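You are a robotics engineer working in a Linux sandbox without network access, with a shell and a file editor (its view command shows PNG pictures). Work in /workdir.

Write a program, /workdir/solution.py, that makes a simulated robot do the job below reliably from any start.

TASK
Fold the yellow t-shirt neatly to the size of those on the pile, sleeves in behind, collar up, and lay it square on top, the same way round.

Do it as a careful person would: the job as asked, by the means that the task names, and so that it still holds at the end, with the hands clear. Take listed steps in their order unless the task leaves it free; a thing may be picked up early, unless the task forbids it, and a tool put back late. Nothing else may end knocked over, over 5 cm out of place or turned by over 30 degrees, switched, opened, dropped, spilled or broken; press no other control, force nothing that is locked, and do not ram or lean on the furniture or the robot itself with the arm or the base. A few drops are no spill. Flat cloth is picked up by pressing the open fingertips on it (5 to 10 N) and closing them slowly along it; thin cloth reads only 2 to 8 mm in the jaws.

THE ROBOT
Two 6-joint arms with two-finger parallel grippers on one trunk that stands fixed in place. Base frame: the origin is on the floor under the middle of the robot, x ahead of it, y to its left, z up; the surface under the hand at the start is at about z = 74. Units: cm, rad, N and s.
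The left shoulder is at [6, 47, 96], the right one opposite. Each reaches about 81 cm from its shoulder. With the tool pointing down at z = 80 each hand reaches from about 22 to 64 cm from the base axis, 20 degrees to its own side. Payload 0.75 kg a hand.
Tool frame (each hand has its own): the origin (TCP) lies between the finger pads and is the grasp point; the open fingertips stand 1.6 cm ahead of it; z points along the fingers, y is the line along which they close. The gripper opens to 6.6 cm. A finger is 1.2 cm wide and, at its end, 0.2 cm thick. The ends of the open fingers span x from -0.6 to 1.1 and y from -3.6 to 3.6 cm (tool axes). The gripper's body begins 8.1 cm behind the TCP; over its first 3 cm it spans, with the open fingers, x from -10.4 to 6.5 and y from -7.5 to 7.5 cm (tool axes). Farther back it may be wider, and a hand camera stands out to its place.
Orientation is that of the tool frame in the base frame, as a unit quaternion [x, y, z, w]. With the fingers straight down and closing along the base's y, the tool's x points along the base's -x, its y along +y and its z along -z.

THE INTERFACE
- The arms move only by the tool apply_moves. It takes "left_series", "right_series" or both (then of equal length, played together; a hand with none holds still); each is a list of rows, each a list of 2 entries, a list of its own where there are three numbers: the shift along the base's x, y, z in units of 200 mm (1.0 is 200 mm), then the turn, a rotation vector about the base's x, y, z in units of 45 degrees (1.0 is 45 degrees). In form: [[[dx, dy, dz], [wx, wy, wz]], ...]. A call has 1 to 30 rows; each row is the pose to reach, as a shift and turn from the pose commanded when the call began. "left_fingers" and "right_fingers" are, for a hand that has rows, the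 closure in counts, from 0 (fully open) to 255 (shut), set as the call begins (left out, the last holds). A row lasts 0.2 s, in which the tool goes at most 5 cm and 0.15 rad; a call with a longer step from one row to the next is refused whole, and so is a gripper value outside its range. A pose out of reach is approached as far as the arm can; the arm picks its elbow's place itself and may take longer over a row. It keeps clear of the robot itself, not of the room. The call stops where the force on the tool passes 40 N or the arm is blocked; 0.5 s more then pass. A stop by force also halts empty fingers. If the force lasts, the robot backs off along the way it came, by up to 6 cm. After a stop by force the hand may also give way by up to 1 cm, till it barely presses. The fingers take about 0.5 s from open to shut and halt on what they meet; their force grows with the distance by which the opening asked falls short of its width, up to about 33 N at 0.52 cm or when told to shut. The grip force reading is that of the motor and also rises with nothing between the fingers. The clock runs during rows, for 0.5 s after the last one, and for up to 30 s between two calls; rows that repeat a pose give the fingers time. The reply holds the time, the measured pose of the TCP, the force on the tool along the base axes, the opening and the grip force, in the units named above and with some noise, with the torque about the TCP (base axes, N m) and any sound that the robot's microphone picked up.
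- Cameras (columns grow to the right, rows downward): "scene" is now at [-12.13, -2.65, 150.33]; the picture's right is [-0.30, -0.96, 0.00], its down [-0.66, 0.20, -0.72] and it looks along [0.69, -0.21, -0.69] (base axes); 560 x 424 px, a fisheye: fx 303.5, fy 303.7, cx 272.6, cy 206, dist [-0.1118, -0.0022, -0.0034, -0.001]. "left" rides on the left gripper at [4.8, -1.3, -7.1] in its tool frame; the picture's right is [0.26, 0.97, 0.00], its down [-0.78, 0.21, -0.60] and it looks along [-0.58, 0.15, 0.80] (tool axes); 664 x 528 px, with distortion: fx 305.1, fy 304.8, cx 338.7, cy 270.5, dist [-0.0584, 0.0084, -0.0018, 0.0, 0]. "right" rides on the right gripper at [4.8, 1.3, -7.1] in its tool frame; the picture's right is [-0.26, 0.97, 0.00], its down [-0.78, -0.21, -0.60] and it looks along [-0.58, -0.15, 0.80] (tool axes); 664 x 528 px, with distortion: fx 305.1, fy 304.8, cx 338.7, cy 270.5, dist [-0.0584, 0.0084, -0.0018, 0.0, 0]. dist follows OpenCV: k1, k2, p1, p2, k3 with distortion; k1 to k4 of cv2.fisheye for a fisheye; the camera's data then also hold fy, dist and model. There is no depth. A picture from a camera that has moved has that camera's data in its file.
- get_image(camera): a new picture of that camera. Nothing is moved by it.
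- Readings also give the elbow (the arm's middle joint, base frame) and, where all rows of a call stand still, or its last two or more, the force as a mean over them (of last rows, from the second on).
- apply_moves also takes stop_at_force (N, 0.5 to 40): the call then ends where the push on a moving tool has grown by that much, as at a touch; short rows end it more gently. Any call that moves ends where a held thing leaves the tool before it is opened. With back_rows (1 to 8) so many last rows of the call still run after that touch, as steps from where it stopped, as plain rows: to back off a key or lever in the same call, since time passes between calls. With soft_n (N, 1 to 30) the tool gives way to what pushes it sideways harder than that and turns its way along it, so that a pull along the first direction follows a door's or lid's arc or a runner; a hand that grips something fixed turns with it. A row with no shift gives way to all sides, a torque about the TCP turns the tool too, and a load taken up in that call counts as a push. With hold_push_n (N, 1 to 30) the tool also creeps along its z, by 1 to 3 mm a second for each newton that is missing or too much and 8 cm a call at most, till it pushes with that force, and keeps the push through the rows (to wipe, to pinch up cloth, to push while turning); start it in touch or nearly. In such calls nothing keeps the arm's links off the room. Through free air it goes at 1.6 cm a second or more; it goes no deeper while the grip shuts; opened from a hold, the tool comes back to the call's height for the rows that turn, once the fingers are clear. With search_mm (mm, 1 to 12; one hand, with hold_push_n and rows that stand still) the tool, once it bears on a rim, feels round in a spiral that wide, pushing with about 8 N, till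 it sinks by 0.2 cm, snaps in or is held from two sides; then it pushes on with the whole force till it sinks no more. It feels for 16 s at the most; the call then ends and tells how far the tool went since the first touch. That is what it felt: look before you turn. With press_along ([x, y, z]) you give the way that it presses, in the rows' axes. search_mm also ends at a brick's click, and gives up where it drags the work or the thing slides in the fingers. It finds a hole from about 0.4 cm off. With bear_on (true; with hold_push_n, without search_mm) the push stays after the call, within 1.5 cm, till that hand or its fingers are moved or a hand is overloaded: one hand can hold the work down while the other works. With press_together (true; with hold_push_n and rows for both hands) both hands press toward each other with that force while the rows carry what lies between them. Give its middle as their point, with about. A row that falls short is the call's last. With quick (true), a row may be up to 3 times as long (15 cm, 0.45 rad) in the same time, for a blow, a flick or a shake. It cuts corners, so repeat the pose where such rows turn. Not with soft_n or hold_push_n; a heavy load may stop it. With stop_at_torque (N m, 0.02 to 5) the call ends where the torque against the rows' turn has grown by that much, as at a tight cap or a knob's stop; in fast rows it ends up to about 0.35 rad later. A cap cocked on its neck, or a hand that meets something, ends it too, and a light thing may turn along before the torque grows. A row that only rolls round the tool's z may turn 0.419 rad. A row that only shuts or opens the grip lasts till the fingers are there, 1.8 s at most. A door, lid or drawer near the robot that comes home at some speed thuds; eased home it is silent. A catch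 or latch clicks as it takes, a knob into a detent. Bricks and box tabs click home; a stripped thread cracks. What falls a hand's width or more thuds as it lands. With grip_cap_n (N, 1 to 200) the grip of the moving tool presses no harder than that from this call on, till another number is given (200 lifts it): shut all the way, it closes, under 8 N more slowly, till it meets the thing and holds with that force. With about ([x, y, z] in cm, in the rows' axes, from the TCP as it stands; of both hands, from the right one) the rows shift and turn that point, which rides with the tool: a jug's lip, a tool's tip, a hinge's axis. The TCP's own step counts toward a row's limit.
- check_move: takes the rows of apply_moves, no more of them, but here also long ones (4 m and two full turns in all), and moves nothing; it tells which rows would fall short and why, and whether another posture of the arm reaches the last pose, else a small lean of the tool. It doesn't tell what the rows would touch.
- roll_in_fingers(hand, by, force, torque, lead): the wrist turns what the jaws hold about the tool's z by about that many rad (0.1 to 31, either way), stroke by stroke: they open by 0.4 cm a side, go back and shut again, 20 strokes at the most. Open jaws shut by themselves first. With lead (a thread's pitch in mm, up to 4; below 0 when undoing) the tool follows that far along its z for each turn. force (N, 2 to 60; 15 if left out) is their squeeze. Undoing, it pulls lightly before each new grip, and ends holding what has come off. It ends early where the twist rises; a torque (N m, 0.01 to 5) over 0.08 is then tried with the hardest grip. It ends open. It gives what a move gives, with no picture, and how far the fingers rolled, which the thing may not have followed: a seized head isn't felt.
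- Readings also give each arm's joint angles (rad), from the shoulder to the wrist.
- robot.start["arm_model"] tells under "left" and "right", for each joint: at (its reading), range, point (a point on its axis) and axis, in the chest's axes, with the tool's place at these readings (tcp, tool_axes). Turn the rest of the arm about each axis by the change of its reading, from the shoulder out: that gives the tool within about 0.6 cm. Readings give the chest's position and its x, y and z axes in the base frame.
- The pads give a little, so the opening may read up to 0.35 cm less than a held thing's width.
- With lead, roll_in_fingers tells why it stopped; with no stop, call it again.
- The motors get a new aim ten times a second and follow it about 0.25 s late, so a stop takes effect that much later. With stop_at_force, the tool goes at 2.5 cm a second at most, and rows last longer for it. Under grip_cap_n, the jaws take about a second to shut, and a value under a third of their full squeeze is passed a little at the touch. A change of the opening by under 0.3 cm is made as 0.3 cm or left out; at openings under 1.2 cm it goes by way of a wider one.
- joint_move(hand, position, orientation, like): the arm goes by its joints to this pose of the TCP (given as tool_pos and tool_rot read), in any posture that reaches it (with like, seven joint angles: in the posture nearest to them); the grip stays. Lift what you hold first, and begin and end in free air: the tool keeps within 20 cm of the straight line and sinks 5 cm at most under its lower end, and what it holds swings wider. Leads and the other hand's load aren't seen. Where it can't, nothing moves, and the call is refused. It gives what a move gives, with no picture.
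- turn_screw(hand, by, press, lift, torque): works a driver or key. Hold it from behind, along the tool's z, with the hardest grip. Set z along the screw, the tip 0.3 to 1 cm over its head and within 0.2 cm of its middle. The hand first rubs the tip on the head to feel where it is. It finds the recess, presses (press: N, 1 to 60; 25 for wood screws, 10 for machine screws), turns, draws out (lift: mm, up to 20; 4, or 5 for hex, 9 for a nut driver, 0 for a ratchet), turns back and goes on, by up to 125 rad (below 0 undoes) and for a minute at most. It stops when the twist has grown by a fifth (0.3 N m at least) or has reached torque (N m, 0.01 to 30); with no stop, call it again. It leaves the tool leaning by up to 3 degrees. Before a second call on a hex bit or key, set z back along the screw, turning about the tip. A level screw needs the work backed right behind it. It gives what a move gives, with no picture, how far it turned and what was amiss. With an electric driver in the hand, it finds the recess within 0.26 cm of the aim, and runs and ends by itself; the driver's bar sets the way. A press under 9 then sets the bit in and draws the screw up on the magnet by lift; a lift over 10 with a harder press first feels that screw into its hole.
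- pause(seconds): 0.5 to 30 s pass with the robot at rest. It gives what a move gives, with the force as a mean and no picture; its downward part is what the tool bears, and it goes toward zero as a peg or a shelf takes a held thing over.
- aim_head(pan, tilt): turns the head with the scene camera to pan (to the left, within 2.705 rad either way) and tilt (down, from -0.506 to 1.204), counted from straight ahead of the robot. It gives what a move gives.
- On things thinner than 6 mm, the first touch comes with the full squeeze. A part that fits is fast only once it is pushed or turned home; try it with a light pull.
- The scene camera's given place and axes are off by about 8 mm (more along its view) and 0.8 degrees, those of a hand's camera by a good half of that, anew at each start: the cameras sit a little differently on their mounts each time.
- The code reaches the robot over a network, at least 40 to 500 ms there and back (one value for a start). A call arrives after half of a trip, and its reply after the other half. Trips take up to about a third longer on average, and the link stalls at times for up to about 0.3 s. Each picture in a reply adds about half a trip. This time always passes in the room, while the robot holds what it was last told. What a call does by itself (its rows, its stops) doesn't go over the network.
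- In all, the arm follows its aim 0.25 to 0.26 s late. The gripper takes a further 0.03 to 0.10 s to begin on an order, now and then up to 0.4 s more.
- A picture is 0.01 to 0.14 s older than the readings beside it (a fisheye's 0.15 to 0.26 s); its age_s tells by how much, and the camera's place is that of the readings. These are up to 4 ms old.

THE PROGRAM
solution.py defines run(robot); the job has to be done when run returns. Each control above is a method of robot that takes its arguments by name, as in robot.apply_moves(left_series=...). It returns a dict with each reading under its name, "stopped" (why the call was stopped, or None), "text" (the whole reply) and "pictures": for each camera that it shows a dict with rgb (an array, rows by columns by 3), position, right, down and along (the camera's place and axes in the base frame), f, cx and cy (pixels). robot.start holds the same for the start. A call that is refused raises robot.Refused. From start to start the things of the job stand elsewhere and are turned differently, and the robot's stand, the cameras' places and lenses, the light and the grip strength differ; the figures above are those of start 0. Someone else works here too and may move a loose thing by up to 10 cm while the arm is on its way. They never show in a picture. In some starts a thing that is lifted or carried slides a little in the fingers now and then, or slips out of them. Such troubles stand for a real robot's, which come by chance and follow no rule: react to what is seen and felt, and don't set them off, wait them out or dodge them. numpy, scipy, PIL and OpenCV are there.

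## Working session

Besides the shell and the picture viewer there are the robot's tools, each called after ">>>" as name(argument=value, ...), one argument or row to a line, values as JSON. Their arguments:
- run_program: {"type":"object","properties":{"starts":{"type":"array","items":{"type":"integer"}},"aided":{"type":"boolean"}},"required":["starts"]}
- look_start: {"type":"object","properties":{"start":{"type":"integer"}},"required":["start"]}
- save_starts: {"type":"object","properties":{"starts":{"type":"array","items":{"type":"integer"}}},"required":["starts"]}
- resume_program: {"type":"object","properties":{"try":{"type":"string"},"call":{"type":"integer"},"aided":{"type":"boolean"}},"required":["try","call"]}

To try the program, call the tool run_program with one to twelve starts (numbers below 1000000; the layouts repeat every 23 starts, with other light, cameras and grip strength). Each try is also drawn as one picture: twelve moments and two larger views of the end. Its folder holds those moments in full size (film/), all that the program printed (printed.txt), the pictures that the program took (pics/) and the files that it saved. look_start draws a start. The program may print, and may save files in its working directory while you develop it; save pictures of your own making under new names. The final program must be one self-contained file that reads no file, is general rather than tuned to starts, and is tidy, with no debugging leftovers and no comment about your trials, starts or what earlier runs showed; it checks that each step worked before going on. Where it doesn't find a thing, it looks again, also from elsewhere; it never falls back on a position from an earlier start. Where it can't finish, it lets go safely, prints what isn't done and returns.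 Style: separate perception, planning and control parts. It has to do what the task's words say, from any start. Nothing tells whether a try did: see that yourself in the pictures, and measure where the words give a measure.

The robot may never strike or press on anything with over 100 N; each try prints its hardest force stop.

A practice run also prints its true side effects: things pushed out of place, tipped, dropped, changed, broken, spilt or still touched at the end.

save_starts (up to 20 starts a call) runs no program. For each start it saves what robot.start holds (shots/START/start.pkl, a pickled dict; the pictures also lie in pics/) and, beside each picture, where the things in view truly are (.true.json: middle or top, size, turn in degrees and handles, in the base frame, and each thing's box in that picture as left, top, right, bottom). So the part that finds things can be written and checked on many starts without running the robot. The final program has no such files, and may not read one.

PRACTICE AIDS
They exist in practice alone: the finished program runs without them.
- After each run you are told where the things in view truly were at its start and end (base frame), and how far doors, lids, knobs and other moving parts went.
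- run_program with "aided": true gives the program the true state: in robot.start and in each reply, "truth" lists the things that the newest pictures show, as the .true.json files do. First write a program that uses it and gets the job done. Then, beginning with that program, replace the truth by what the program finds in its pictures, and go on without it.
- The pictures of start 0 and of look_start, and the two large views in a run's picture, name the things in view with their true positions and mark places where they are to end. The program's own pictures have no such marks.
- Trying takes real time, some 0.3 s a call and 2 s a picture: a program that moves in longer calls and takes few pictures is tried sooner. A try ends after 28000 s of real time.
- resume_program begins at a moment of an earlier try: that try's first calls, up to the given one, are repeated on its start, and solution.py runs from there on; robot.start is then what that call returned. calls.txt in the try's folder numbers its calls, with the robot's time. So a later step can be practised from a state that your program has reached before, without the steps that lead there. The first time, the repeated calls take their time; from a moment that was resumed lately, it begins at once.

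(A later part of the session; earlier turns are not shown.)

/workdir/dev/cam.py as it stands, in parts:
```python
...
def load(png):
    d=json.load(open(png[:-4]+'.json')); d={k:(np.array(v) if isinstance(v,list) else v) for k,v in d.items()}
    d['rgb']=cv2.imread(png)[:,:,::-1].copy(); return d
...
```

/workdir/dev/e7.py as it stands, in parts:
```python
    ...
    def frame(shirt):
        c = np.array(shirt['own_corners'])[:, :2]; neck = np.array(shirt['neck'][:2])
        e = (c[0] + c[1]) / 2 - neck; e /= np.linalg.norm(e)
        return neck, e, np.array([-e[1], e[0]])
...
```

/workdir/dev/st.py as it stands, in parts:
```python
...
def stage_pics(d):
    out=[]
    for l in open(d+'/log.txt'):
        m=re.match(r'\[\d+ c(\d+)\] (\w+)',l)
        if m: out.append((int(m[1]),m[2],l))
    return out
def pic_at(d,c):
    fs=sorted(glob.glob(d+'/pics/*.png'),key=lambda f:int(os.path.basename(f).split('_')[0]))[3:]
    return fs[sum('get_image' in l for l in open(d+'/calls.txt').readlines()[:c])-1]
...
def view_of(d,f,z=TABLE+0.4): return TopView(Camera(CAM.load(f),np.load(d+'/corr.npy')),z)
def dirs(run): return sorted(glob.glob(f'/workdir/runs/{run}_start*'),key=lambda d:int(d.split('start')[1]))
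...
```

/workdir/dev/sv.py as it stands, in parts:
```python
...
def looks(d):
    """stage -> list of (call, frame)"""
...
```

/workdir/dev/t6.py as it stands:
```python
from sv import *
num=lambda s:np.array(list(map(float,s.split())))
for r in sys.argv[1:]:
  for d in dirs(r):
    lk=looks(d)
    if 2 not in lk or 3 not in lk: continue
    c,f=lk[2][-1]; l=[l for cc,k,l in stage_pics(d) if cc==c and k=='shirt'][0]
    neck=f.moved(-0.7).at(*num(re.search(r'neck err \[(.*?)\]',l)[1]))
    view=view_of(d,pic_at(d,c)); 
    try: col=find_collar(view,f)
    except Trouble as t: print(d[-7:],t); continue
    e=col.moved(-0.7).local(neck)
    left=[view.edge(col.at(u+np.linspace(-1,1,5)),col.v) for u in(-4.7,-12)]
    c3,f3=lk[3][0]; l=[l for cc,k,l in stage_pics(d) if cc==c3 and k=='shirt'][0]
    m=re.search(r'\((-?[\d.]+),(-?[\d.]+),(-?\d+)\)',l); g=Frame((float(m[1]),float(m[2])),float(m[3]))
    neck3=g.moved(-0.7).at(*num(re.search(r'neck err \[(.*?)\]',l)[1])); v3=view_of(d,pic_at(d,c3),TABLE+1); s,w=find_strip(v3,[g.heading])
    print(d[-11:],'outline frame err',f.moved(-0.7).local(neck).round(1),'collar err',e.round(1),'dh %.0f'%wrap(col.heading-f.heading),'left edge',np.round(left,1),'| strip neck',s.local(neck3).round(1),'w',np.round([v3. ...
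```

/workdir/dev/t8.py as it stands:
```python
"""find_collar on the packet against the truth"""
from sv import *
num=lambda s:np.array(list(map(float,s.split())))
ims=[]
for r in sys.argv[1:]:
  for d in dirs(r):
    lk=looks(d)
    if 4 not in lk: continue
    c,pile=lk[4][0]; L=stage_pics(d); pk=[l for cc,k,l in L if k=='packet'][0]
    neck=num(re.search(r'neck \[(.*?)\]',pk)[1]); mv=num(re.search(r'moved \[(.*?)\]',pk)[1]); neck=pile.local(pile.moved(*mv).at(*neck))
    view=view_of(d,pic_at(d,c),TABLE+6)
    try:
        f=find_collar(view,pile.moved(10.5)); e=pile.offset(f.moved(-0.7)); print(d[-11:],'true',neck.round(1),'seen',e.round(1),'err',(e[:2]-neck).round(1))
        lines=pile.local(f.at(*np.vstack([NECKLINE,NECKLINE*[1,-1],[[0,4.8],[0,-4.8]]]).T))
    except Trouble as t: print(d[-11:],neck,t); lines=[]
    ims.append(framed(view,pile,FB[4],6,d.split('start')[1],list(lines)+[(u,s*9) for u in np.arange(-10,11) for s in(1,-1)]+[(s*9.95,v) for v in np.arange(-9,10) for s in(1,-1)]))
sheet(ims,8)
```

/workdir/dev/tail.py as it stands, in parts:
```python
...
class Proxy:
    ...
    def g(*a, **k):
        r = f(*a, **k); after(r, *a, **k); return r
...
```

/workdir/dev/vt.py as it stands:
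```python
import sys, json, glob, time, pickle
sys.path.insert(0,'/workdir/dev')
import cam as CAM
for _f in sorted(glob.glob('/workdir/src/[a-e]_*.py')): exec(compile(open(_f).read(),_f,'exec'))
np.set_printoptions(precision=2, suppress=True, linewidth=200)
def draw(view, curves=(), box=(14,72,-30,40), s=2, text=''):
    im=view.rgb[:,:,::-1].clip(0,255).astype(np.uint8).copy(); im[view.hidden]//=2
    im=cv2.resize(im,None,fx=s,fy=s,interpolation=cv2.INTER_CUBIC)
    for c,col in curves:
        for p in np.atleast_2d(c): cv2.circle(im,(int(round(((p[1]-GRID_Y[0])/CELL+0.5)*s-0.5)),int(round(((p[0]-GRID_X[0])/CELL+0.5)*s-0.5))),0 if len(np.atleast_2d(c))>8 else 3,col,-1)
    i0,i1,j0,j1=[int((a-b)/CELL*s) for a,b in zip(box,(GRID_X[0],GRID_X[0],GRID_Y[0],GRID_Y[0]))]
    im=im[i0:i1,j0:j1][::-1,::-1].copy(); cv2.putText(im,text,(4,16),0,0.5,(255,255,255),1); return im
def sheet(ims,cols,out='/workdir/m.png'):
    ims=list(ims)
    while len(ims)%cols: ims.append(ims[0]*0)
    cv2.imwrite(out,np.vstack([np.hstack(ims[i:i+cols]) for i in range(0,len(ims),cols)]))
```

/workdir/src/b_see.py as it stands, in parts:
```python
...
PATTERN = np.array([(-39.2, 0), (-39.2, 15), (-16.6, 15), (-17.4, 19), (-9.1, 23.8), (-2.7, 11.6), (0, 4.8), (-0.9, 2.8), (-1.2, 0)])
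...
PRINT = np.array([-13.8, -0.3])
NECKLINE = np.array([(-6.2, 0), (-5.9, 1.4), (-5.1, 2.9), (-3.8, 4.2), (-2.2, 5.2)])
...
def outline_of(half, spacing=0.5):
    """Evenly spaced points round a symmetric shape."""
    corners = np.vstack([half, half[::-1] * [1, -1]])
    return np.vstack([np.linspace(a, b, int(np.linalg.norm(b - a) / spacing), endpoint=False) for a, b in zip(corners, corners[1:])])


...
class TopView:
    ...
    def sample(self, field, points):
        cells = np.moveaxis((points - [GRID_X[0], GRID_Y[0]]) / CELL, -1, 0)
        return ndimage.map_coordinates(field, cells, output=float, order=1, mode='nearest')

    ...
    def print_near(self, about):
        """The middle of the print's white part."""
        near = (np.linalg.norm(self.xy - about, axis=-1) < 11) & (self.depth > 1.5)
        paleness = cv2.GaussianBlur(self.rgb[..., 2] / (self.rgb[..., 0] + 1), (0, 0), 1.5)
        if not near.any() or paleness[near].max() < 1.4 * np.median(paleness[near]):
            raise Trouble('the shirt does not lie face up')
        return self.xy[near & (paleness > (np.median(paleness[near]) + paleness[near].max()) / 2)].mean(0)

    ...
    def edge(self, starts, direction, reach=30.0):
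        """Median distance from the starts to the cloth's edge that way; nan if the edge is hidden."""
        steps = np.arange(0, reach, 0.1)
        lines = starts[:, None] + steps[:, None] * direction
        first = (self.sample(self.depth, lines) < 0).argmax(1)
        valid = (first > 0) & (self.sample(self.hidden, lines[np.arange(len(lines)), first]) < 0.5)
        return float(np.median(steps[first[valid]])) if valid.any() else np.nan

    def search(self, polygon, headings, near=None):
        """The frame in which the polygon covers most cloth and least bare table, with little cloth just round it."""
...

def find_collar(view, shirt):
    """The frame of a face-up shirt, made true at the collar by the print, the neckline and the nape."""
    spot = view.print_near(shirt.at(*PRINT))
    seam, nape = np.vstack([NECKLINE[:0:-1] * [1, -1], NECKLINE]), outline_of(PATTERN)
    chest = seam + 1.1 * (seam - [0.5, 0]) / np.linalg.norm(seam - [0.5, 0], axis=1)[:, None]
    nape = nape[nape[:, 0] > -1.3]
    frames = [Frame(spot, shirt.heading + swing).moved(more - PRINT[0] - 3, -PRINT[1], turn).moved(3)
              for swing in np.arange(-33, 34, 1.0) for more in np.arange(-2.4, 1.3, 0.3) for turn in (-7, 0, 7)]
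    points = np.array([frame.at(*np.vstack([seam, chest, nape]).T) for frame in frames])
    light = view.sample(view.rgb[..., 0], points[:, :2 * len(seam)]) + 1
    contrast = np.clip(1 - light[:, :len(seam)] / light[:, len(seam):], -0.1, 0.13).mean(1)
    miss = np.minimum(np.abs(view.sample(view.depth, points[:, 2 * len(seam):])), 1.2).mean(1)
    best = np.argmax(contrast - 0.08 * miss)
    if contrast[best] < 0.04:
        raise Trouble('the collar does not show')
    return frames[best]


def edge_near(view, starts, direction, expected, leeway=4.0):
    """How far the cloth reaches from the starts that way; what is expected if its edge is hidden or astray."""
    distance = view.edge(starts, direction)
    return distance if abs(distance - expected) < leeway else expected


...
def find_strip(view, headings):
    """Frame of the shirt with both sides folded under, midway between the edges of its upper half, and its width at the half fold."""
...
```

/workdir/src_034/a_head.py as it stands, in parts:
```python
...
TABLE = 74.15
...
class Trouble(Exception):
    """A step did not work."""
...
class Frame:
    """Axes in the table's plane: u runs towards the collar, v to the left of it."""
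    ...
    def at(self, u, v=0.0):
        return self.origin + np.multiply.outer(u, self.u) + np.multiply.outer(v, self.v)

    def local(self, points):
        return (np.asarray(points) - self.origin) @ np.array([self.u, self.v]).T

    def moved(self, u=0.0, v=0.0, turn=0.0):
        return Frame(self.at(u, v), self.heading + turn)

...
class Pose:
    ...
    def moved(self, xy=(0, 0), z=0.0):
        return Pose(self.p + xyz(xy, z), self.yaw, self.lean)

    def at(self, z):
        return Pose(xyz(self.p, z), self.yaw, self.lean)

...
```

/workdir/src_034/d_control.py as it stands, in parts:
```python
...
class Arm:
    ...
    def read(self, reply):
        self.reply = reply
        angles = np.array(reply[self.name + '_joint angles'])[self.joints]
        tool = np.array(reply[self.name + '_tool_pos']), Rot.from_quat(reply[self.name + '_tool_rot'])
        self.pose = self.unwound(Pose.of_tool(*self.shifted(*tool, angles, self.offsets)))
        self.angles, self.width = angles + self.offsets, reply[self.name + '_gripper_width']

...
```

View /workdir/m.png

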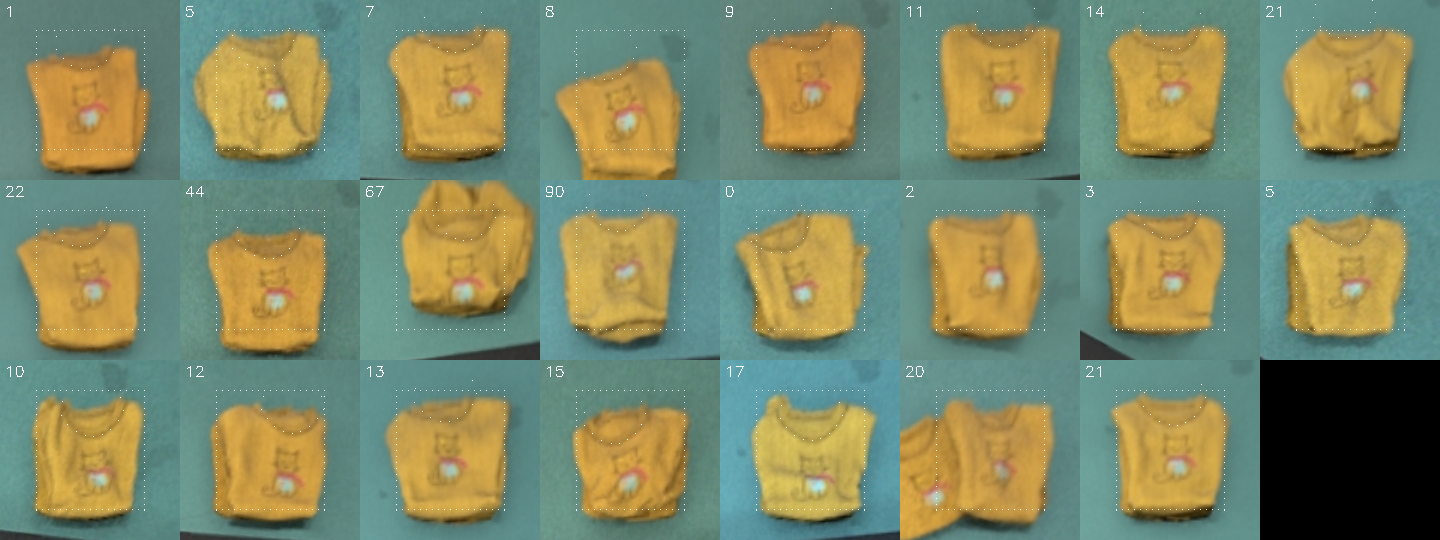

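```bash
cd /workdir; cp -r src src_036; python3 - <<'E'
import re
p='/workdir/src/b_see.py'; s=open(p).read()
old=s[s.index('def find_collar'):s.index('def edge_near')]
new='''def find_collar(view, shirt, slack=2.4):
    """The frame of a face-up shirt, made true at the collar by the print, the neckline and the nape.

    Wrinkles may bring the collar nearer to the print by the slack.
    """
    spot = view.print_near(shirt.at(*PRINT))
    seam, nape = np.vstack([NECKLINE[:0:-1] * [1, -1], NECKLINE]), outline_of(PATTERN)
    chest = seam + 1.1 * (seam - [0.5, 0]) / np.linalg.norm(seam - [0.5, 0], axis=1)[:, None]
    nape = nape[nape[:, 0] > -1.3]
    frames = [Frame(spot, shirt.heading + swing).moved(more - PRINT[0] - 3, -PRINT[1], turn).moved(3)
              for swing in np.arange(-33, 34, 1.0) for more in np.arange(-slack, 1.3, 0.3) for turn in (-7, 0, 7)]
    points = np.array([frame.at(*np.vstack([seam, chest, nape]).T) for frame in frames])
    light, depth = view.sample(view.rgb[..., 0], points[:, :2 * len(seam)]) + 1, view.sample(view.depth, points)
    contrast = (np.clip(1 - light[:, :len(seam)] / light[:, len(seam):], -0.1, 0.13) * (depth[:, :len(seam)] > 0.4)).mean(1)
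    miss = np.minimum(np.abs(depth[:, 2 * len(seam):]), 1.2).mean(1)
    best = np.argmax(contrast - 0.08 * miss)
    if contrast[best] < 0.03:
        raise Trouble('the collar does not show')
    return frames[best]


'''
open(p,'w').write(s.replace(old,new))
E
cd dev; sed -i 's/find_collar(view,pile.moved(10.5))/find_collar(view,pile.moved(10.5),5)/' t8.py; python3 t8.py 028 032 034; python3 t6.py 034 | cut -c1-100
```

```text
/028_start1 [10.1  1.6] the collar does not show
/028_start5 true [9.5 0.8] seen [9.1 1.4 7. ] err [-0.3  0.6]
/028_start7 [9.79 0.86] the collar does not show
/028_start8 true [7.5 4.1] seen [ 3.9  1.6 10. ] err [-3.7 -2.5]
/028_start9 [10.67  1.74] the collar does not show
028_start11 true [10.  -1.2] seen [12.5 -1.8  7. ] err [ 2.5 -0.6]
028_start14 true [10.3 -0.4] seen [9.8 0.1 1. ] err [-0.5  0.4]
028_start21 [10.1   0.02] the collar does not show
028_start22 true [10.1  2.5] seen [ 8.8  2.4 18. ] err [-1.2 -0.2]
028_start44 true [9.8 0.1] seen [ 7.2  0.3 10. ] err [-2.6  0.2]
028_start67 true [4.  0.4] seen [10.5 -2.5 -2. ] err [ 6.5 -2.9]
028_start90 true [10.5 -0.6] seen [12.  2. -1.] err [1.5 2.6]
/032_start0 true [8.9 4.9] seen [ 8.3  5.5 18. ] err [-0.6  0.7]
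/032_start2 [10.31  0.93] the collar does not show
/032_start3 true [10.4 -0.1] seen [10.5  0.8 10. ] err [0.1 0.9]
/032_start5 true [8.7 1.5] seen [ 9.7  1.1 12. ] err [ 1.  -0.3]
032_start10 true [6.8 0.3] seen [ 7.8 -0.3  4. ] err [ 1.  -0.5]
032_start12 true [ 6.6 -3.4] seen [ 8.1 -3.5  1. ] err [ 1.5 -0. ]
032_start13 true [9.6 2.2] seen [8. 2. 8.] err [-1.6 -0.2]
032_start15 true [6.3 2.8] seen [6.6 2.9 6. ] err [0.3 0.1]
032_start17 true [6.7 0.5] seen [ 7.1 -0.1  3. ] err [ 0.4 -0.6]
032_start20 [8.43 2.44] the collar does not show
032_start21 true [ 9.7 -0.6] seen [ 9.3 -0.5 -3. ] err [-0.4  0.2]
/034_start4 [8.86 2.73] the collar does not show
/034_start7 true [8.8 1.7] seen [ 9.  2. 15.] err [0.2 0.2]
/034_start8 true [9.7 6. ] seen [ 9.9  4.7 10. ] err [ 0.2 -1.3]
/034_start9 true [8.5 5.6] seen [ 9.8  1.3 -7. ] err [ 1.3 -4.4]
034_start15 true [ 8.5 -1.9] seen [ 7.5 -2.8 -7. ] err [-1.  -0.9]
034_start16 true [9.6 1.3] seen [ 9.8  1.2 13. ] err [ 0.2 -0.1]
034_start17 true [8.5 2.7] seen [ 7.6  3.  10. ] err [-0.9  0.4]
034_start20 true [7.7 3.9] seen [10.   3.2 -7. ] err [ 2.2 -0.7]
034_start21 true [9.8 1.2] seen [10.3  1.5 -4. ] err [0.5 0.3]
034_start22 true [8.2 5.6] seen [ 9.7  5.7 19. ] err [1.5 0.2]
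/034_start4 outline frame err [-0.3  0.4] collar err [-0.8 -0.1] dh 3 left edge [8.2 7.9] | strip ne
/034_start7 outline frame err [-0.3  0.1] collar err [-0.6  0.2] dh 1 left edge [8.8 8.2] | strip ne
/034_start8 outline frame err [-0.8  1.6] collar err [-0.7  0.4] dh 6 left edge [7.6 7.3] | strip ne
/034_start9 outline frame err [-0.5  1. ] collar err [-1.2 -0.3] dh -1 left edge [7.3 6.3] | strip n
034_start15 outline frame err [-1.2  1.9] collar err [-0.4  0.2] dh 3 left edge [6.8 6.3] | strip ne
034_start16 outline frame err [-0.3  0.7] collar err [-1.   0.5] dh 3 left edge [8.2 8.1] | strip ne
034_start17 outline frame err [-0.4  1.7] collar err [-0.8  0.5] dh 3 left edge [7.2 6.7] | strip ne
034_start20 outline frame err [-0.6  0.8] collar err [-0.8 -0.3] dh -2 left edge [7.  6.4] | strip n
034_start21 outline frame err [-0.5  0.1] collar err [-0.4  0.4] dh 3 left edge [8.8 6.5] | strip ne
034_start22 outline frame err [-0.6  4.7] collar err [-1.   0.4] dh 9 left edge [4.2 5.1] | strip ne
```

View /workdir/m.png

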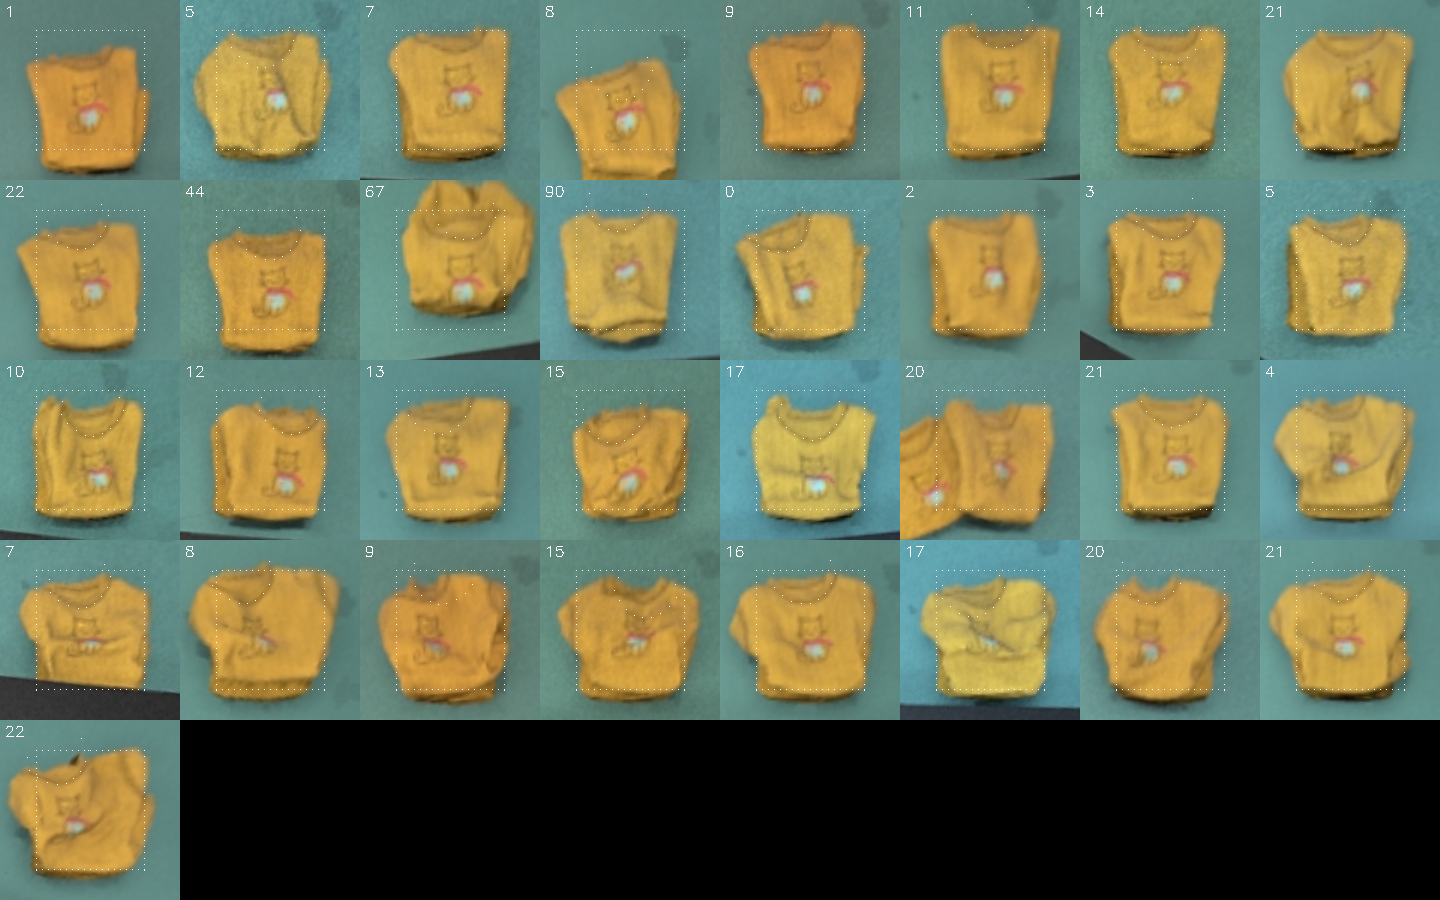

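```bash
cd /workdir/dev; ls ../runs | cut -c1-3 | uniq -c | tr '\n' ' '; cat > t9.py <<'E'
from sv import *
num=lambda s:np.array(list(map(float,s.split())))
for r in sys.argv[1:]:
  for d in dirs(r):
    try:
        L=stage_pics(d); lk=looks(d)
        c,f=lk[3][0]; v3=view_of(d,pic_at(d,c),TABLE+1); s,w=find_strip(v3,[f.heading])
        W=[sum(v3.edge(s.at(u+np.linspace(-1,1,5)),k*s.v) for k in(1,-1)) for u in(-5,-19.5,-34)]
        pk=[l for cc,k,l in L if k=='packet'][0]; g=lambda k:num(re.search(k+r' \[(.*?)\]',pk)[1])
        C=g('corners').reshape(4,2); far=np.sort(C[C[:,0]>0][:,1]); near=np.sort(C[C[:,0]<0][:,1])
        pin=[l for cc,k,l in L if k=='pinch'][-1]; P=[num(x) for x in re.findall(r'[lr] \[(.*?)\]',pin)]; Pl=s.local(np.array(P)[:,:2])
        print(d[-11:],np.round(W,1),'far %.1f near %.1f'%(np.diff(far)[0],np.diff(near)[0]),'neck',g('neck'),'hem',g('hem')[1::2],'pinch',Pl.ravel().round(1),re.findall(r' y(\S+) l(\S+) w(\S+)',pin),'%.0f'%s.heading)
    except Exception as e: print(d[-11:],type(e).__name__)
E
python3 t9.py 026 028 032
```

```text
      1 002       1 004       3 005       3 006       6 009       1 010       9 011      12 012      12 013       1 014       1 015       1 016       1 017      12 018      12 019       8 020      12 021       1 022       1 023      12 024      12 026      12 027      12 028       1 029       1 030       1 031      12 032       1 033      12 034       1 035       1 036 /026_start6 UnboundLocalError
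026_start21 UnboundLocalError
026_start29 UnboundLocalError
026_start44 KeyError
026_start52 UnboundLocalError
026_start67 KeyError
026_start75 KeyError
026_start90 KeyError
026_start98 UnboundLocalError
26_start113 KeyError
26_start121 UnboundLocalError
26_start136 UnboundLocalError
/028_start1 [16.  14.7 14.7] far 18.1 near 14.4 neck [10.2  1.5] hem [ 4.4 -6.6] pinch [-16.7   4.5 -16.6  -4.7] [('-79', '35', '0.56'), ('101', '36', '0.81')] 11
/028_start5 [17.6 15.4 13.3] far 18.9 near 17.2 neck [9.9 1. ] hem [ 2.8 -7.1] pinch [-20.7   4.5 -20.4  -4.9] [('-80', '35', '0.51'), ('95', '44', '0.48')] 9
/028_start7 [16.4 14.3 13. ] far 18.4 near 12.2 neck [10.2  0.8] hem [ 2.6 -1.3] pinch [-20.4   5.1 -20.6  -4.2] [('-82', '35', '0.83'), ('98', '35', '0.47')] 8
/028_start8 [16.4 15.5 15.5] far 18.8 near 14.6 neck [10.5  1.9] hem [-0.1 -6.2] pinch [-17.2   4.8 -17.1  -4.8] [('-73', '35', '0.62'), ('102', '35', '0.62')] 16
/028_start9 [15.2 14.2 15.4] far 19.3 near 14.5 neck [10.3  2. ] hem [ 4.5 -6.4] pinch [-20.6   6.2 -20.5  -3.3] [('-80', '35', '0.56'), ('100', '36', '0.72')] 10
028_start11 [17.9 16.  15.5] far 19.1 near 15.3 neck [10.2 -1.1] hem [ 5.9 -3.5] pinch [-20.4   5.4 -20.6  -3.8] [('-81', '35', '0.65'), ('99', '36', '0.53')] 10
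028_start14 [15.3 14.2 14.3] far 18.4 near 12.9 neck [10.4 -0.2] hem [ 1.4 -4.6] pinch [-20.2   4.3 -19.7  -5.6] [('-80', '35', '0.54'), ('100', '38', '0.47')] 11
028_start21 [18.8 16.1 17. ] far 20.1 near 15.5 neck [10.3  0.3] hem [ 7.6 -4.5] pinch [-19.6   4.9 -20.   -4.4] [('-79', '36', '0.83'), ('96', '37', '0.71')] 10
028_start22 [16.5 14.9 15.1] far 20.1 near 14.5 neck [9.9 2.3] hem [ 1.5 -4.2] pinch [-18.1   4.4 -18.5  -5. ] [('-84', '35', '0.7'), ('96', '35', '0.55')] 7
028_start44 [17.8 15.6 15.5] far 19.4 near 15.8 neck [9.6 0.3] hem [ 3.  -3.2] pinch [-16.5   4.3 -16.8  -5. ] [('-79', '35', '0.5'), ('101', '35', '0.71')] 11
028_start67 [16.1 16.7 19.6] far 16.8 near 15.7 neck [4.2 0.6] hem [ 4.6 -9.7] pinch [-19.6   8.  -19.9  -2.9] [('-84', '35', '0.62'), ('88', '43', '0.48')] 7
028_start90 [16.8 15.3 11.5] far 19.2 near 15.7 neck [10.3 -0.3] hem [ 9.5 -1.2] pinch [-21.3   3.4 -21.8  -5.9] [('-87', '35', '0.71'), ('94', '35', '0.78')] 5
/032_start0 [15.  14.4 14.7] far 19.6 near 13.9 neck [8.8 5.4] hem [10.6 -8. ] pinch [-18.6   4.3 -18.7  -4.3] [('-78', '35', '0.54'), ('93', '43', '0.5')] 13
/032_start2 [14.  13.8 13.8] far 17.7 near 13.4 neck [10.1  1.1] hem [ 4.5 -5.5] pinch [-19.1   3.8 -19.4  -3.9] [('-73', '35', '0.78'), ('96', '39', '0.52')] 16
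/032_start3 [14.3 14.1 14.4] far 18.8 near 12.6 neck [10.3  0.5] hem [ 5.4 -3.6] pinch [-19.3   4.3 -19.6  -4.1] [('-78', '35', '0.8'), ('102', '43', '0.68')] 12
/032_start5 [14.8 13.4 12.9] far 19.4 near 12.0 neck [8.9 1.8] hem [ 4.8 -5.8] pinch [-19.5   3.9 -19.4  -3.9] [('-77', '35', '0.48'), ('97', '48', '0.65')] 12
/032_start9 IndexError
032_start10 [15.4 14.4 12.9] far 16.1 near 13.4 neck [6.8 0.4] hem [ 7.5 -5. ] pinch [-17.8   4.3 -17.9  -4.2] [('-79', '35', '0.53'), ('91', '49', '0.84')] 11
032_start12 [16.9 14.5 12.7] far 18.2 near 13.1 neck [ 7.  -3.2] hem [ 4.1 -1.3] pinch [-19.4   4.8 -19.   -4.1] [('-79', '35', '0.6'), ('100', '38', '0.62')] 11
032_start13 [17.  15.2 13.1] far 21.5 near 15.5 neck [9.4 2.6] hem [ 3.1 -5.6] pinch [-19.2   4.7 -19.1  -4.8] [('-79', '35', '0.58'), ('100', '44', '0.81')] 11
032_start15 [16.2 12.7  7. ] far 19.1 near 15.7 neck [6.2 2.6] hem [-1.7 -9.3] pinch [-13.4   4.4 -14.4  -2.7] [('-83', '35', '0.65'), ('87', '49', '0.49')] 9
032_start17 [17.2 15.1 13.4] far 16.5 near 15.1 neck [6.4 0.3] hem [ 5.4 -5.8] pinch [-16.7   4.5 -16.6  -4.4] [('-80', '35', '0.68'), ('96', '49', '0.5')] 11
032_start20 [15.8 14.2 13.1] far 17.0 near 12.4 neck [  6.2 -13.8] hem [-10.9 -18. ] pinch [-19.9   4.5 -19.9  -4.1] [('-81', '35', '0.78'), ('99', '44', '0.66')] 9
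032_start21 [15.9 14.  12.6] far 20.6 near 13.0 neck [ 9.7 -0.1] hem [ 4.8 -3.2] pinch [-18.9   4.1 -19.4  -4. ] [('-81', '35', '0.62'), ('100', '43', '0.64')] 9
```

```bash
cd /workdir; for r in 028 032 034; do for d in runs/${r}_start*; do echo -n "${d#runs/} "; grep -h "calibration error" $d/log.txt | sed 's/.*error //; s/raw.*//' ; done; done; grep -n "correction" runs/028_start1/solution.py | tail -8; cat dev/ft.py
```

```text
028_start1 [-0.2  0.1 -0.3  0.1 -0.2  0.1 -0.2  0.2] 
028_start11 [ 0.2 -0.1  0.3  0.   0.3  0.   0.4  0.1] 
028_start14 [-0.2  0.2 -0.2  0.3 -0.2  0.4 -0.1  0.5] 
028_start21 [ 0.1  0.1 -0.   0.1  0.1  0.3 -0.   0.6] 
028_start22 [-0.1  0.1  0.1  0.1 -0.2  0.1 -0.3  0.1] 
028_start44 [-0.2  0.2 -0.2  0.2 -0.3  0.3 -0.4  0.4] 
028_start5 [0.1 0.1 0.3 0.1 0.1 0.1 0.  0.1] 
028_start67 [0.3 0.  0.5 0.1 0.3 0.2 0.3 0.3] 
028_start7 [ 0.1 -0.   0.2  0.1  0.3  0.   0.4 -0. ] 
028_start8 [-0.  -0.4  0.1 -0.3  0.2 -0.4  0.4 -0.7] 
028_start9 [-0.1  0.2 -0.1  0.1 -0.2  0.4 -0.4  0.6] 
028_start90 [ 0.   0.1 -0.1  0.1 -0.1  0.2 -0.2  0.4] 
032_start0 [-0.1  0.3 -0.   0.4 -0.1  0.4 -0.2  0.5] 
032_start10 [ 0.2  0.   0.4  0.1  0.2  0.   0.2 -0. ] 
032_start12 [0.2 0.2 0.6 0.5 0.4 0.1 0.8 0. ] 
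032_start13 [ 0.3 -0.   0.1 -0.1  0.1  0.2 -0.1  0.5] 
032_start15 [0.1 0.  0.  0.  0.  0.2 0.  0.3] 
032_start17 [ 0.1 -0.   0.1 -0.1 -0.  -0.  -0.1 -0. ] 
032_start2 [-0.1 -0.1 -0.1 -0.1 -0.2 -0.1 -0.2 -0.1] 
032_start20 [0.1 0.2 0.4 0.4 0.3 0.3 0.5 0.3] 
032_start21 [ 0.   0.1 -0.1  0.1 -0.1  0.3 -0.1  0.6] 
032_start3 [-0.1  0.2 -0.   0.2 -0.2  0.2 -0.3  0.2] 
032_start5 [0.2 0.1 0.4 0.1 0.1 0.1 0.1 0.1] 
032_start9 [-0.   0.2 -0.1  0.1 -0.1  0.3 -0.2  0.4] 
034_start11 [ 0.2 -0.1  0.3  0.   0.3  0.   0.4  0.1] 
034_start15 [0.1 0.  0.1 0.  0.1 0.2 0.  0.3] 
034_start16 [ 0.1  0.   0.2  0.1  0.2 -0.1  0.3 -0.3] 
034_start17 [ 0.1 -0.   0.1 -0.1 -0.  -0.  -0.1 -0.1] 
034_start18 [1.4 0.5 1.  1.1 1.8 1.4 2.3 2.4] 
034_start20 [0.1 0.2 0.4 0.4 0.3 0.2 0.6 0.2] 
034_start21 [ 0.1  0.1 -0.1  0.1 -0.   0.3 -0.2  0.7] 
034_start22 [-0.   0.1  0.2  0.  -0.1  0.1 -0.2  0.1] 
034_start4 [-0.2  0.2 -0.2  0.3 -0.1  0.3  0.   0.3] 
034_start7 [ 0.2 -0.1  0.2  0.   0.3  0.   0.5 -0. ] 
034_start8 [ 0.  -0.6  0.3 -0.4  0.4 -0.7  0.9 -1.2] 
034_start9 [-0.1  0.2 -0.1  0.2 -0.2  0.3 -0.4  0.5] 
182:        return np.array([Camera(picture, correction).pixel(tip + shifts @ offsets[hand]) - pixel for hand, picture, tip, shifts, pixel in sightings])
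839:        self.correction = np.zeros(6)
843:        return Camera(self.robot.get_image(camera='scene')['pictures']['scene'], self.correction)
868:        self.correction, offsets = fit_calibration(sightings, upright)
1022:def truth_correction(pic, t):
1036:            x = truth_correction(pic, s); P = np.array([[30, 10, 74.5], [55, 10, 74.5], [37, -17, 74.5], [45, -45, 74.5]])
1037:            d = onplane(Camera(pic, job.correction), Camera(pic, x).pixel(P), 74.5) - P
1041:    np.save('corr.npy', job.correction)
"""ft.py dir... : fingertip sightings (nominal tour poses)"""
from vt import *
class P0: pass
ims=[]
for d in sys.argv[1:]:
    for k,poses in zip(sorted(glob.glob(d+'/pics/*_scene.png'))[1:],tour_for_calibration()):
        cam=Camera(CAM.load(k))
        for h,pose in poses.items():
            px=find_fingertip(cam,pose); c=cam.pixel(pose.p); S=3;R=26
            M=np.float32([[S,0,-S*(c[0]-R)],[0,S,-S*(c[1]-R)]])
            im=cv2.warpAffine(cam.picture['rgb'][:,:,::-1].copy(),M,(2*R*S,2*R*S),flags=cv2.INTER_CUBIC)
            cv2.circle(im,(R*S,R*S),2,(255,255,255),-1)
            if px is not None: cv2.circle(im,tuple(np.int32(M@[*px,1])),2,(0,0,255),-1)
            ims.append(im)
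sheet(ims,8)
```

```bash
cd /workdir; for s in 1 8 22 44 5; do grep -h "calibrated" runs/028_start$s/log.txt | cut -c1-70; python3 -c "
import numpy as np; print((np.load('runs/028_start$s/corr.npy')*[1,1,1,57,57,57]).round(1))"; done; grep -h "collar\|outline\|packet" runs/028_start1/log.txt | cut -c1-200; sed -n 1,8p runs/028_start1/calls.txt | cut -c1-150; grep -c . runs/028_start1/calls.txt; grep -n aim_head runs/028_start1/calls.txt; cat dev/cam.py | head -20
```

```text
[13 c9] calibrated 8 [ 0.7  0.1  0.1 -0.1 -0.5  0.2] [ 0.6  0.2 -0.2 -
[ 0.7  0.1  0.1 -0.1 -0.5  0.2]
[12 c9] calibrated 8 [ 1.   0.   0.1 -0.9  0.3  0.2] [ 0.2  0.1 -0.6 -
[ 1.   0.   0.1 -0.9  0.3  0.2]
[13 c9] calibrated 8 [ 0.8 -0.2 -0.6 -0.4 -0.2  0.1] [-0.2 -0.2  0.6  
[ 0.8 -0.2 -0.6 -0.4 -0.2  0.1]
[14 c9] calibrated 8 [ 1.3 -0.1 -0.3 -0.4 -0.4 -0. ] [-1.1 -0.1  0.4  
[ 1.3 -0.1 -0.3 -0.4 -0.4 -0. ]
[14 c9] calibrated 8 [-0.7 -0.1 -0.2 -0.2  0.2  0.3] [ 0.7  0.  -0.  -
[-0.7 -0.1 -0.2 -0.2  0.2  0.3]
[66 c34] collar (29.7,23.4,134) neck err [-0.4  0.1]
[173 c87] collar (61.6,14.9,11) neck err [0.6 0.7]
[204 c99] outline [-10.8 -10.5] [11.2 10.7]
[204 c99] packet neck [10.2  1.5] centre [-0.4 -0.3] corners [  8.3  10.6  -9.2   7.3 -10.1  -7.1   9.6  -7.5] hem [ 7.4  4.4  4.3 -6.6] top 81.6 pile moved [-0.1  0.1 -0. ]
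1 1.3 s aim_head
2 5.0 s apply_moves
3 5.3 s get_image
4 7.7 s apply_moves
5 7.9 s get_image
6 9.9 s apply_moves
7 10.2 s get_image
8 12.8 s apply_moves
130
1:1 1.3 s aim_head
import numpy as np, cv2, json, pickle
def load(png):
    d=json.load(open(png[:-4]+'.json')); d={k:(np.array(v) if isinstance(v,list) else v) for k,v in d.items()}
    d['rgb']=cv2.imread(png)[:,:,::-1].copy(); return d
def project(c,P):
    P=np.asarray(P,float); D=P-c['position']
    x,y,z=D@c['right'],D@c['down'],D@c['along']
    k=c['dist']
    if c['model']=='fisheye':
        r=np.hypot(x,y)+1e-9; t=np.arctan2(r,z); td=t*(1+k[0]*t**2+k[1]*t**4+k[2]*t**6+k[3]*t**8)
        a,b=x/r*td,y/r*td; ok=t<1.2
    else:
        ok=z>0.5; z=np.where(ok,z,1); x=x/z;y=y/z; r2=x*x+y*y; ok&=r2<3.0
        g=1+k[0]*r2+k[1]*r2**2+k[4]*r2**3
        a=x*g+2*k[2]*x*y+k[3]*(r2+2*x*x); b=y*g+k[2]*(r2+2*y*y)+2*k[3]*x*y
    uv=np.stack([c['f']*a+c['cx'],c['fy']*b+c['cy']],-1); uv[~ok]=-1e4
    return uv
def ray(c,uv):
    uv=np.asarray(uv,float).reshape(-1,1,2); K=np.array([[c['f'],0,c['cx']],[0,c['fy'],c['cy']],[0,0,1]])
    n=(cv2.fisheye.undistortPoints(uv,K,np.array(c['dist'],float)) if c['model']=='fisheye' else cv2.undistortPoints(uv,K,np.array(c['dist'],float))).reshape(-1,2)
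```

```bash
cd /workdir; sed -n '/^class Camera/,/def pixel/p' runs/028_start1/solution.py; sed -n '/^class Camera/,/def pixel/p' runs/032_start0/solution.py | tail -6
```

```text
class Camera:
    """The head's fisheye, with a correction of its place (cm) and of its axes (a rotation vector)."""

    def __init__(self, picture, correction=np.zeros(6)):
        self.picture = picture
        self.place = np.array(picture['position']) + correction[:3]
        self.axes = Rot.from_rotvec(correction[3:]).apply([picture[k] for k in ('right', 'down', 'along')])

    def pixel(self, points):
        axes = np.array([picture[k] for k in ('right', 'down', 'along')])
        self.picture = picture
        self.place = np.array(picture['position']) + correction[:3] @ axes
        self.axes = Rot.from_rotvec(correction[3:] @ axes).apply(axes)

    def pixel(self, points):
```

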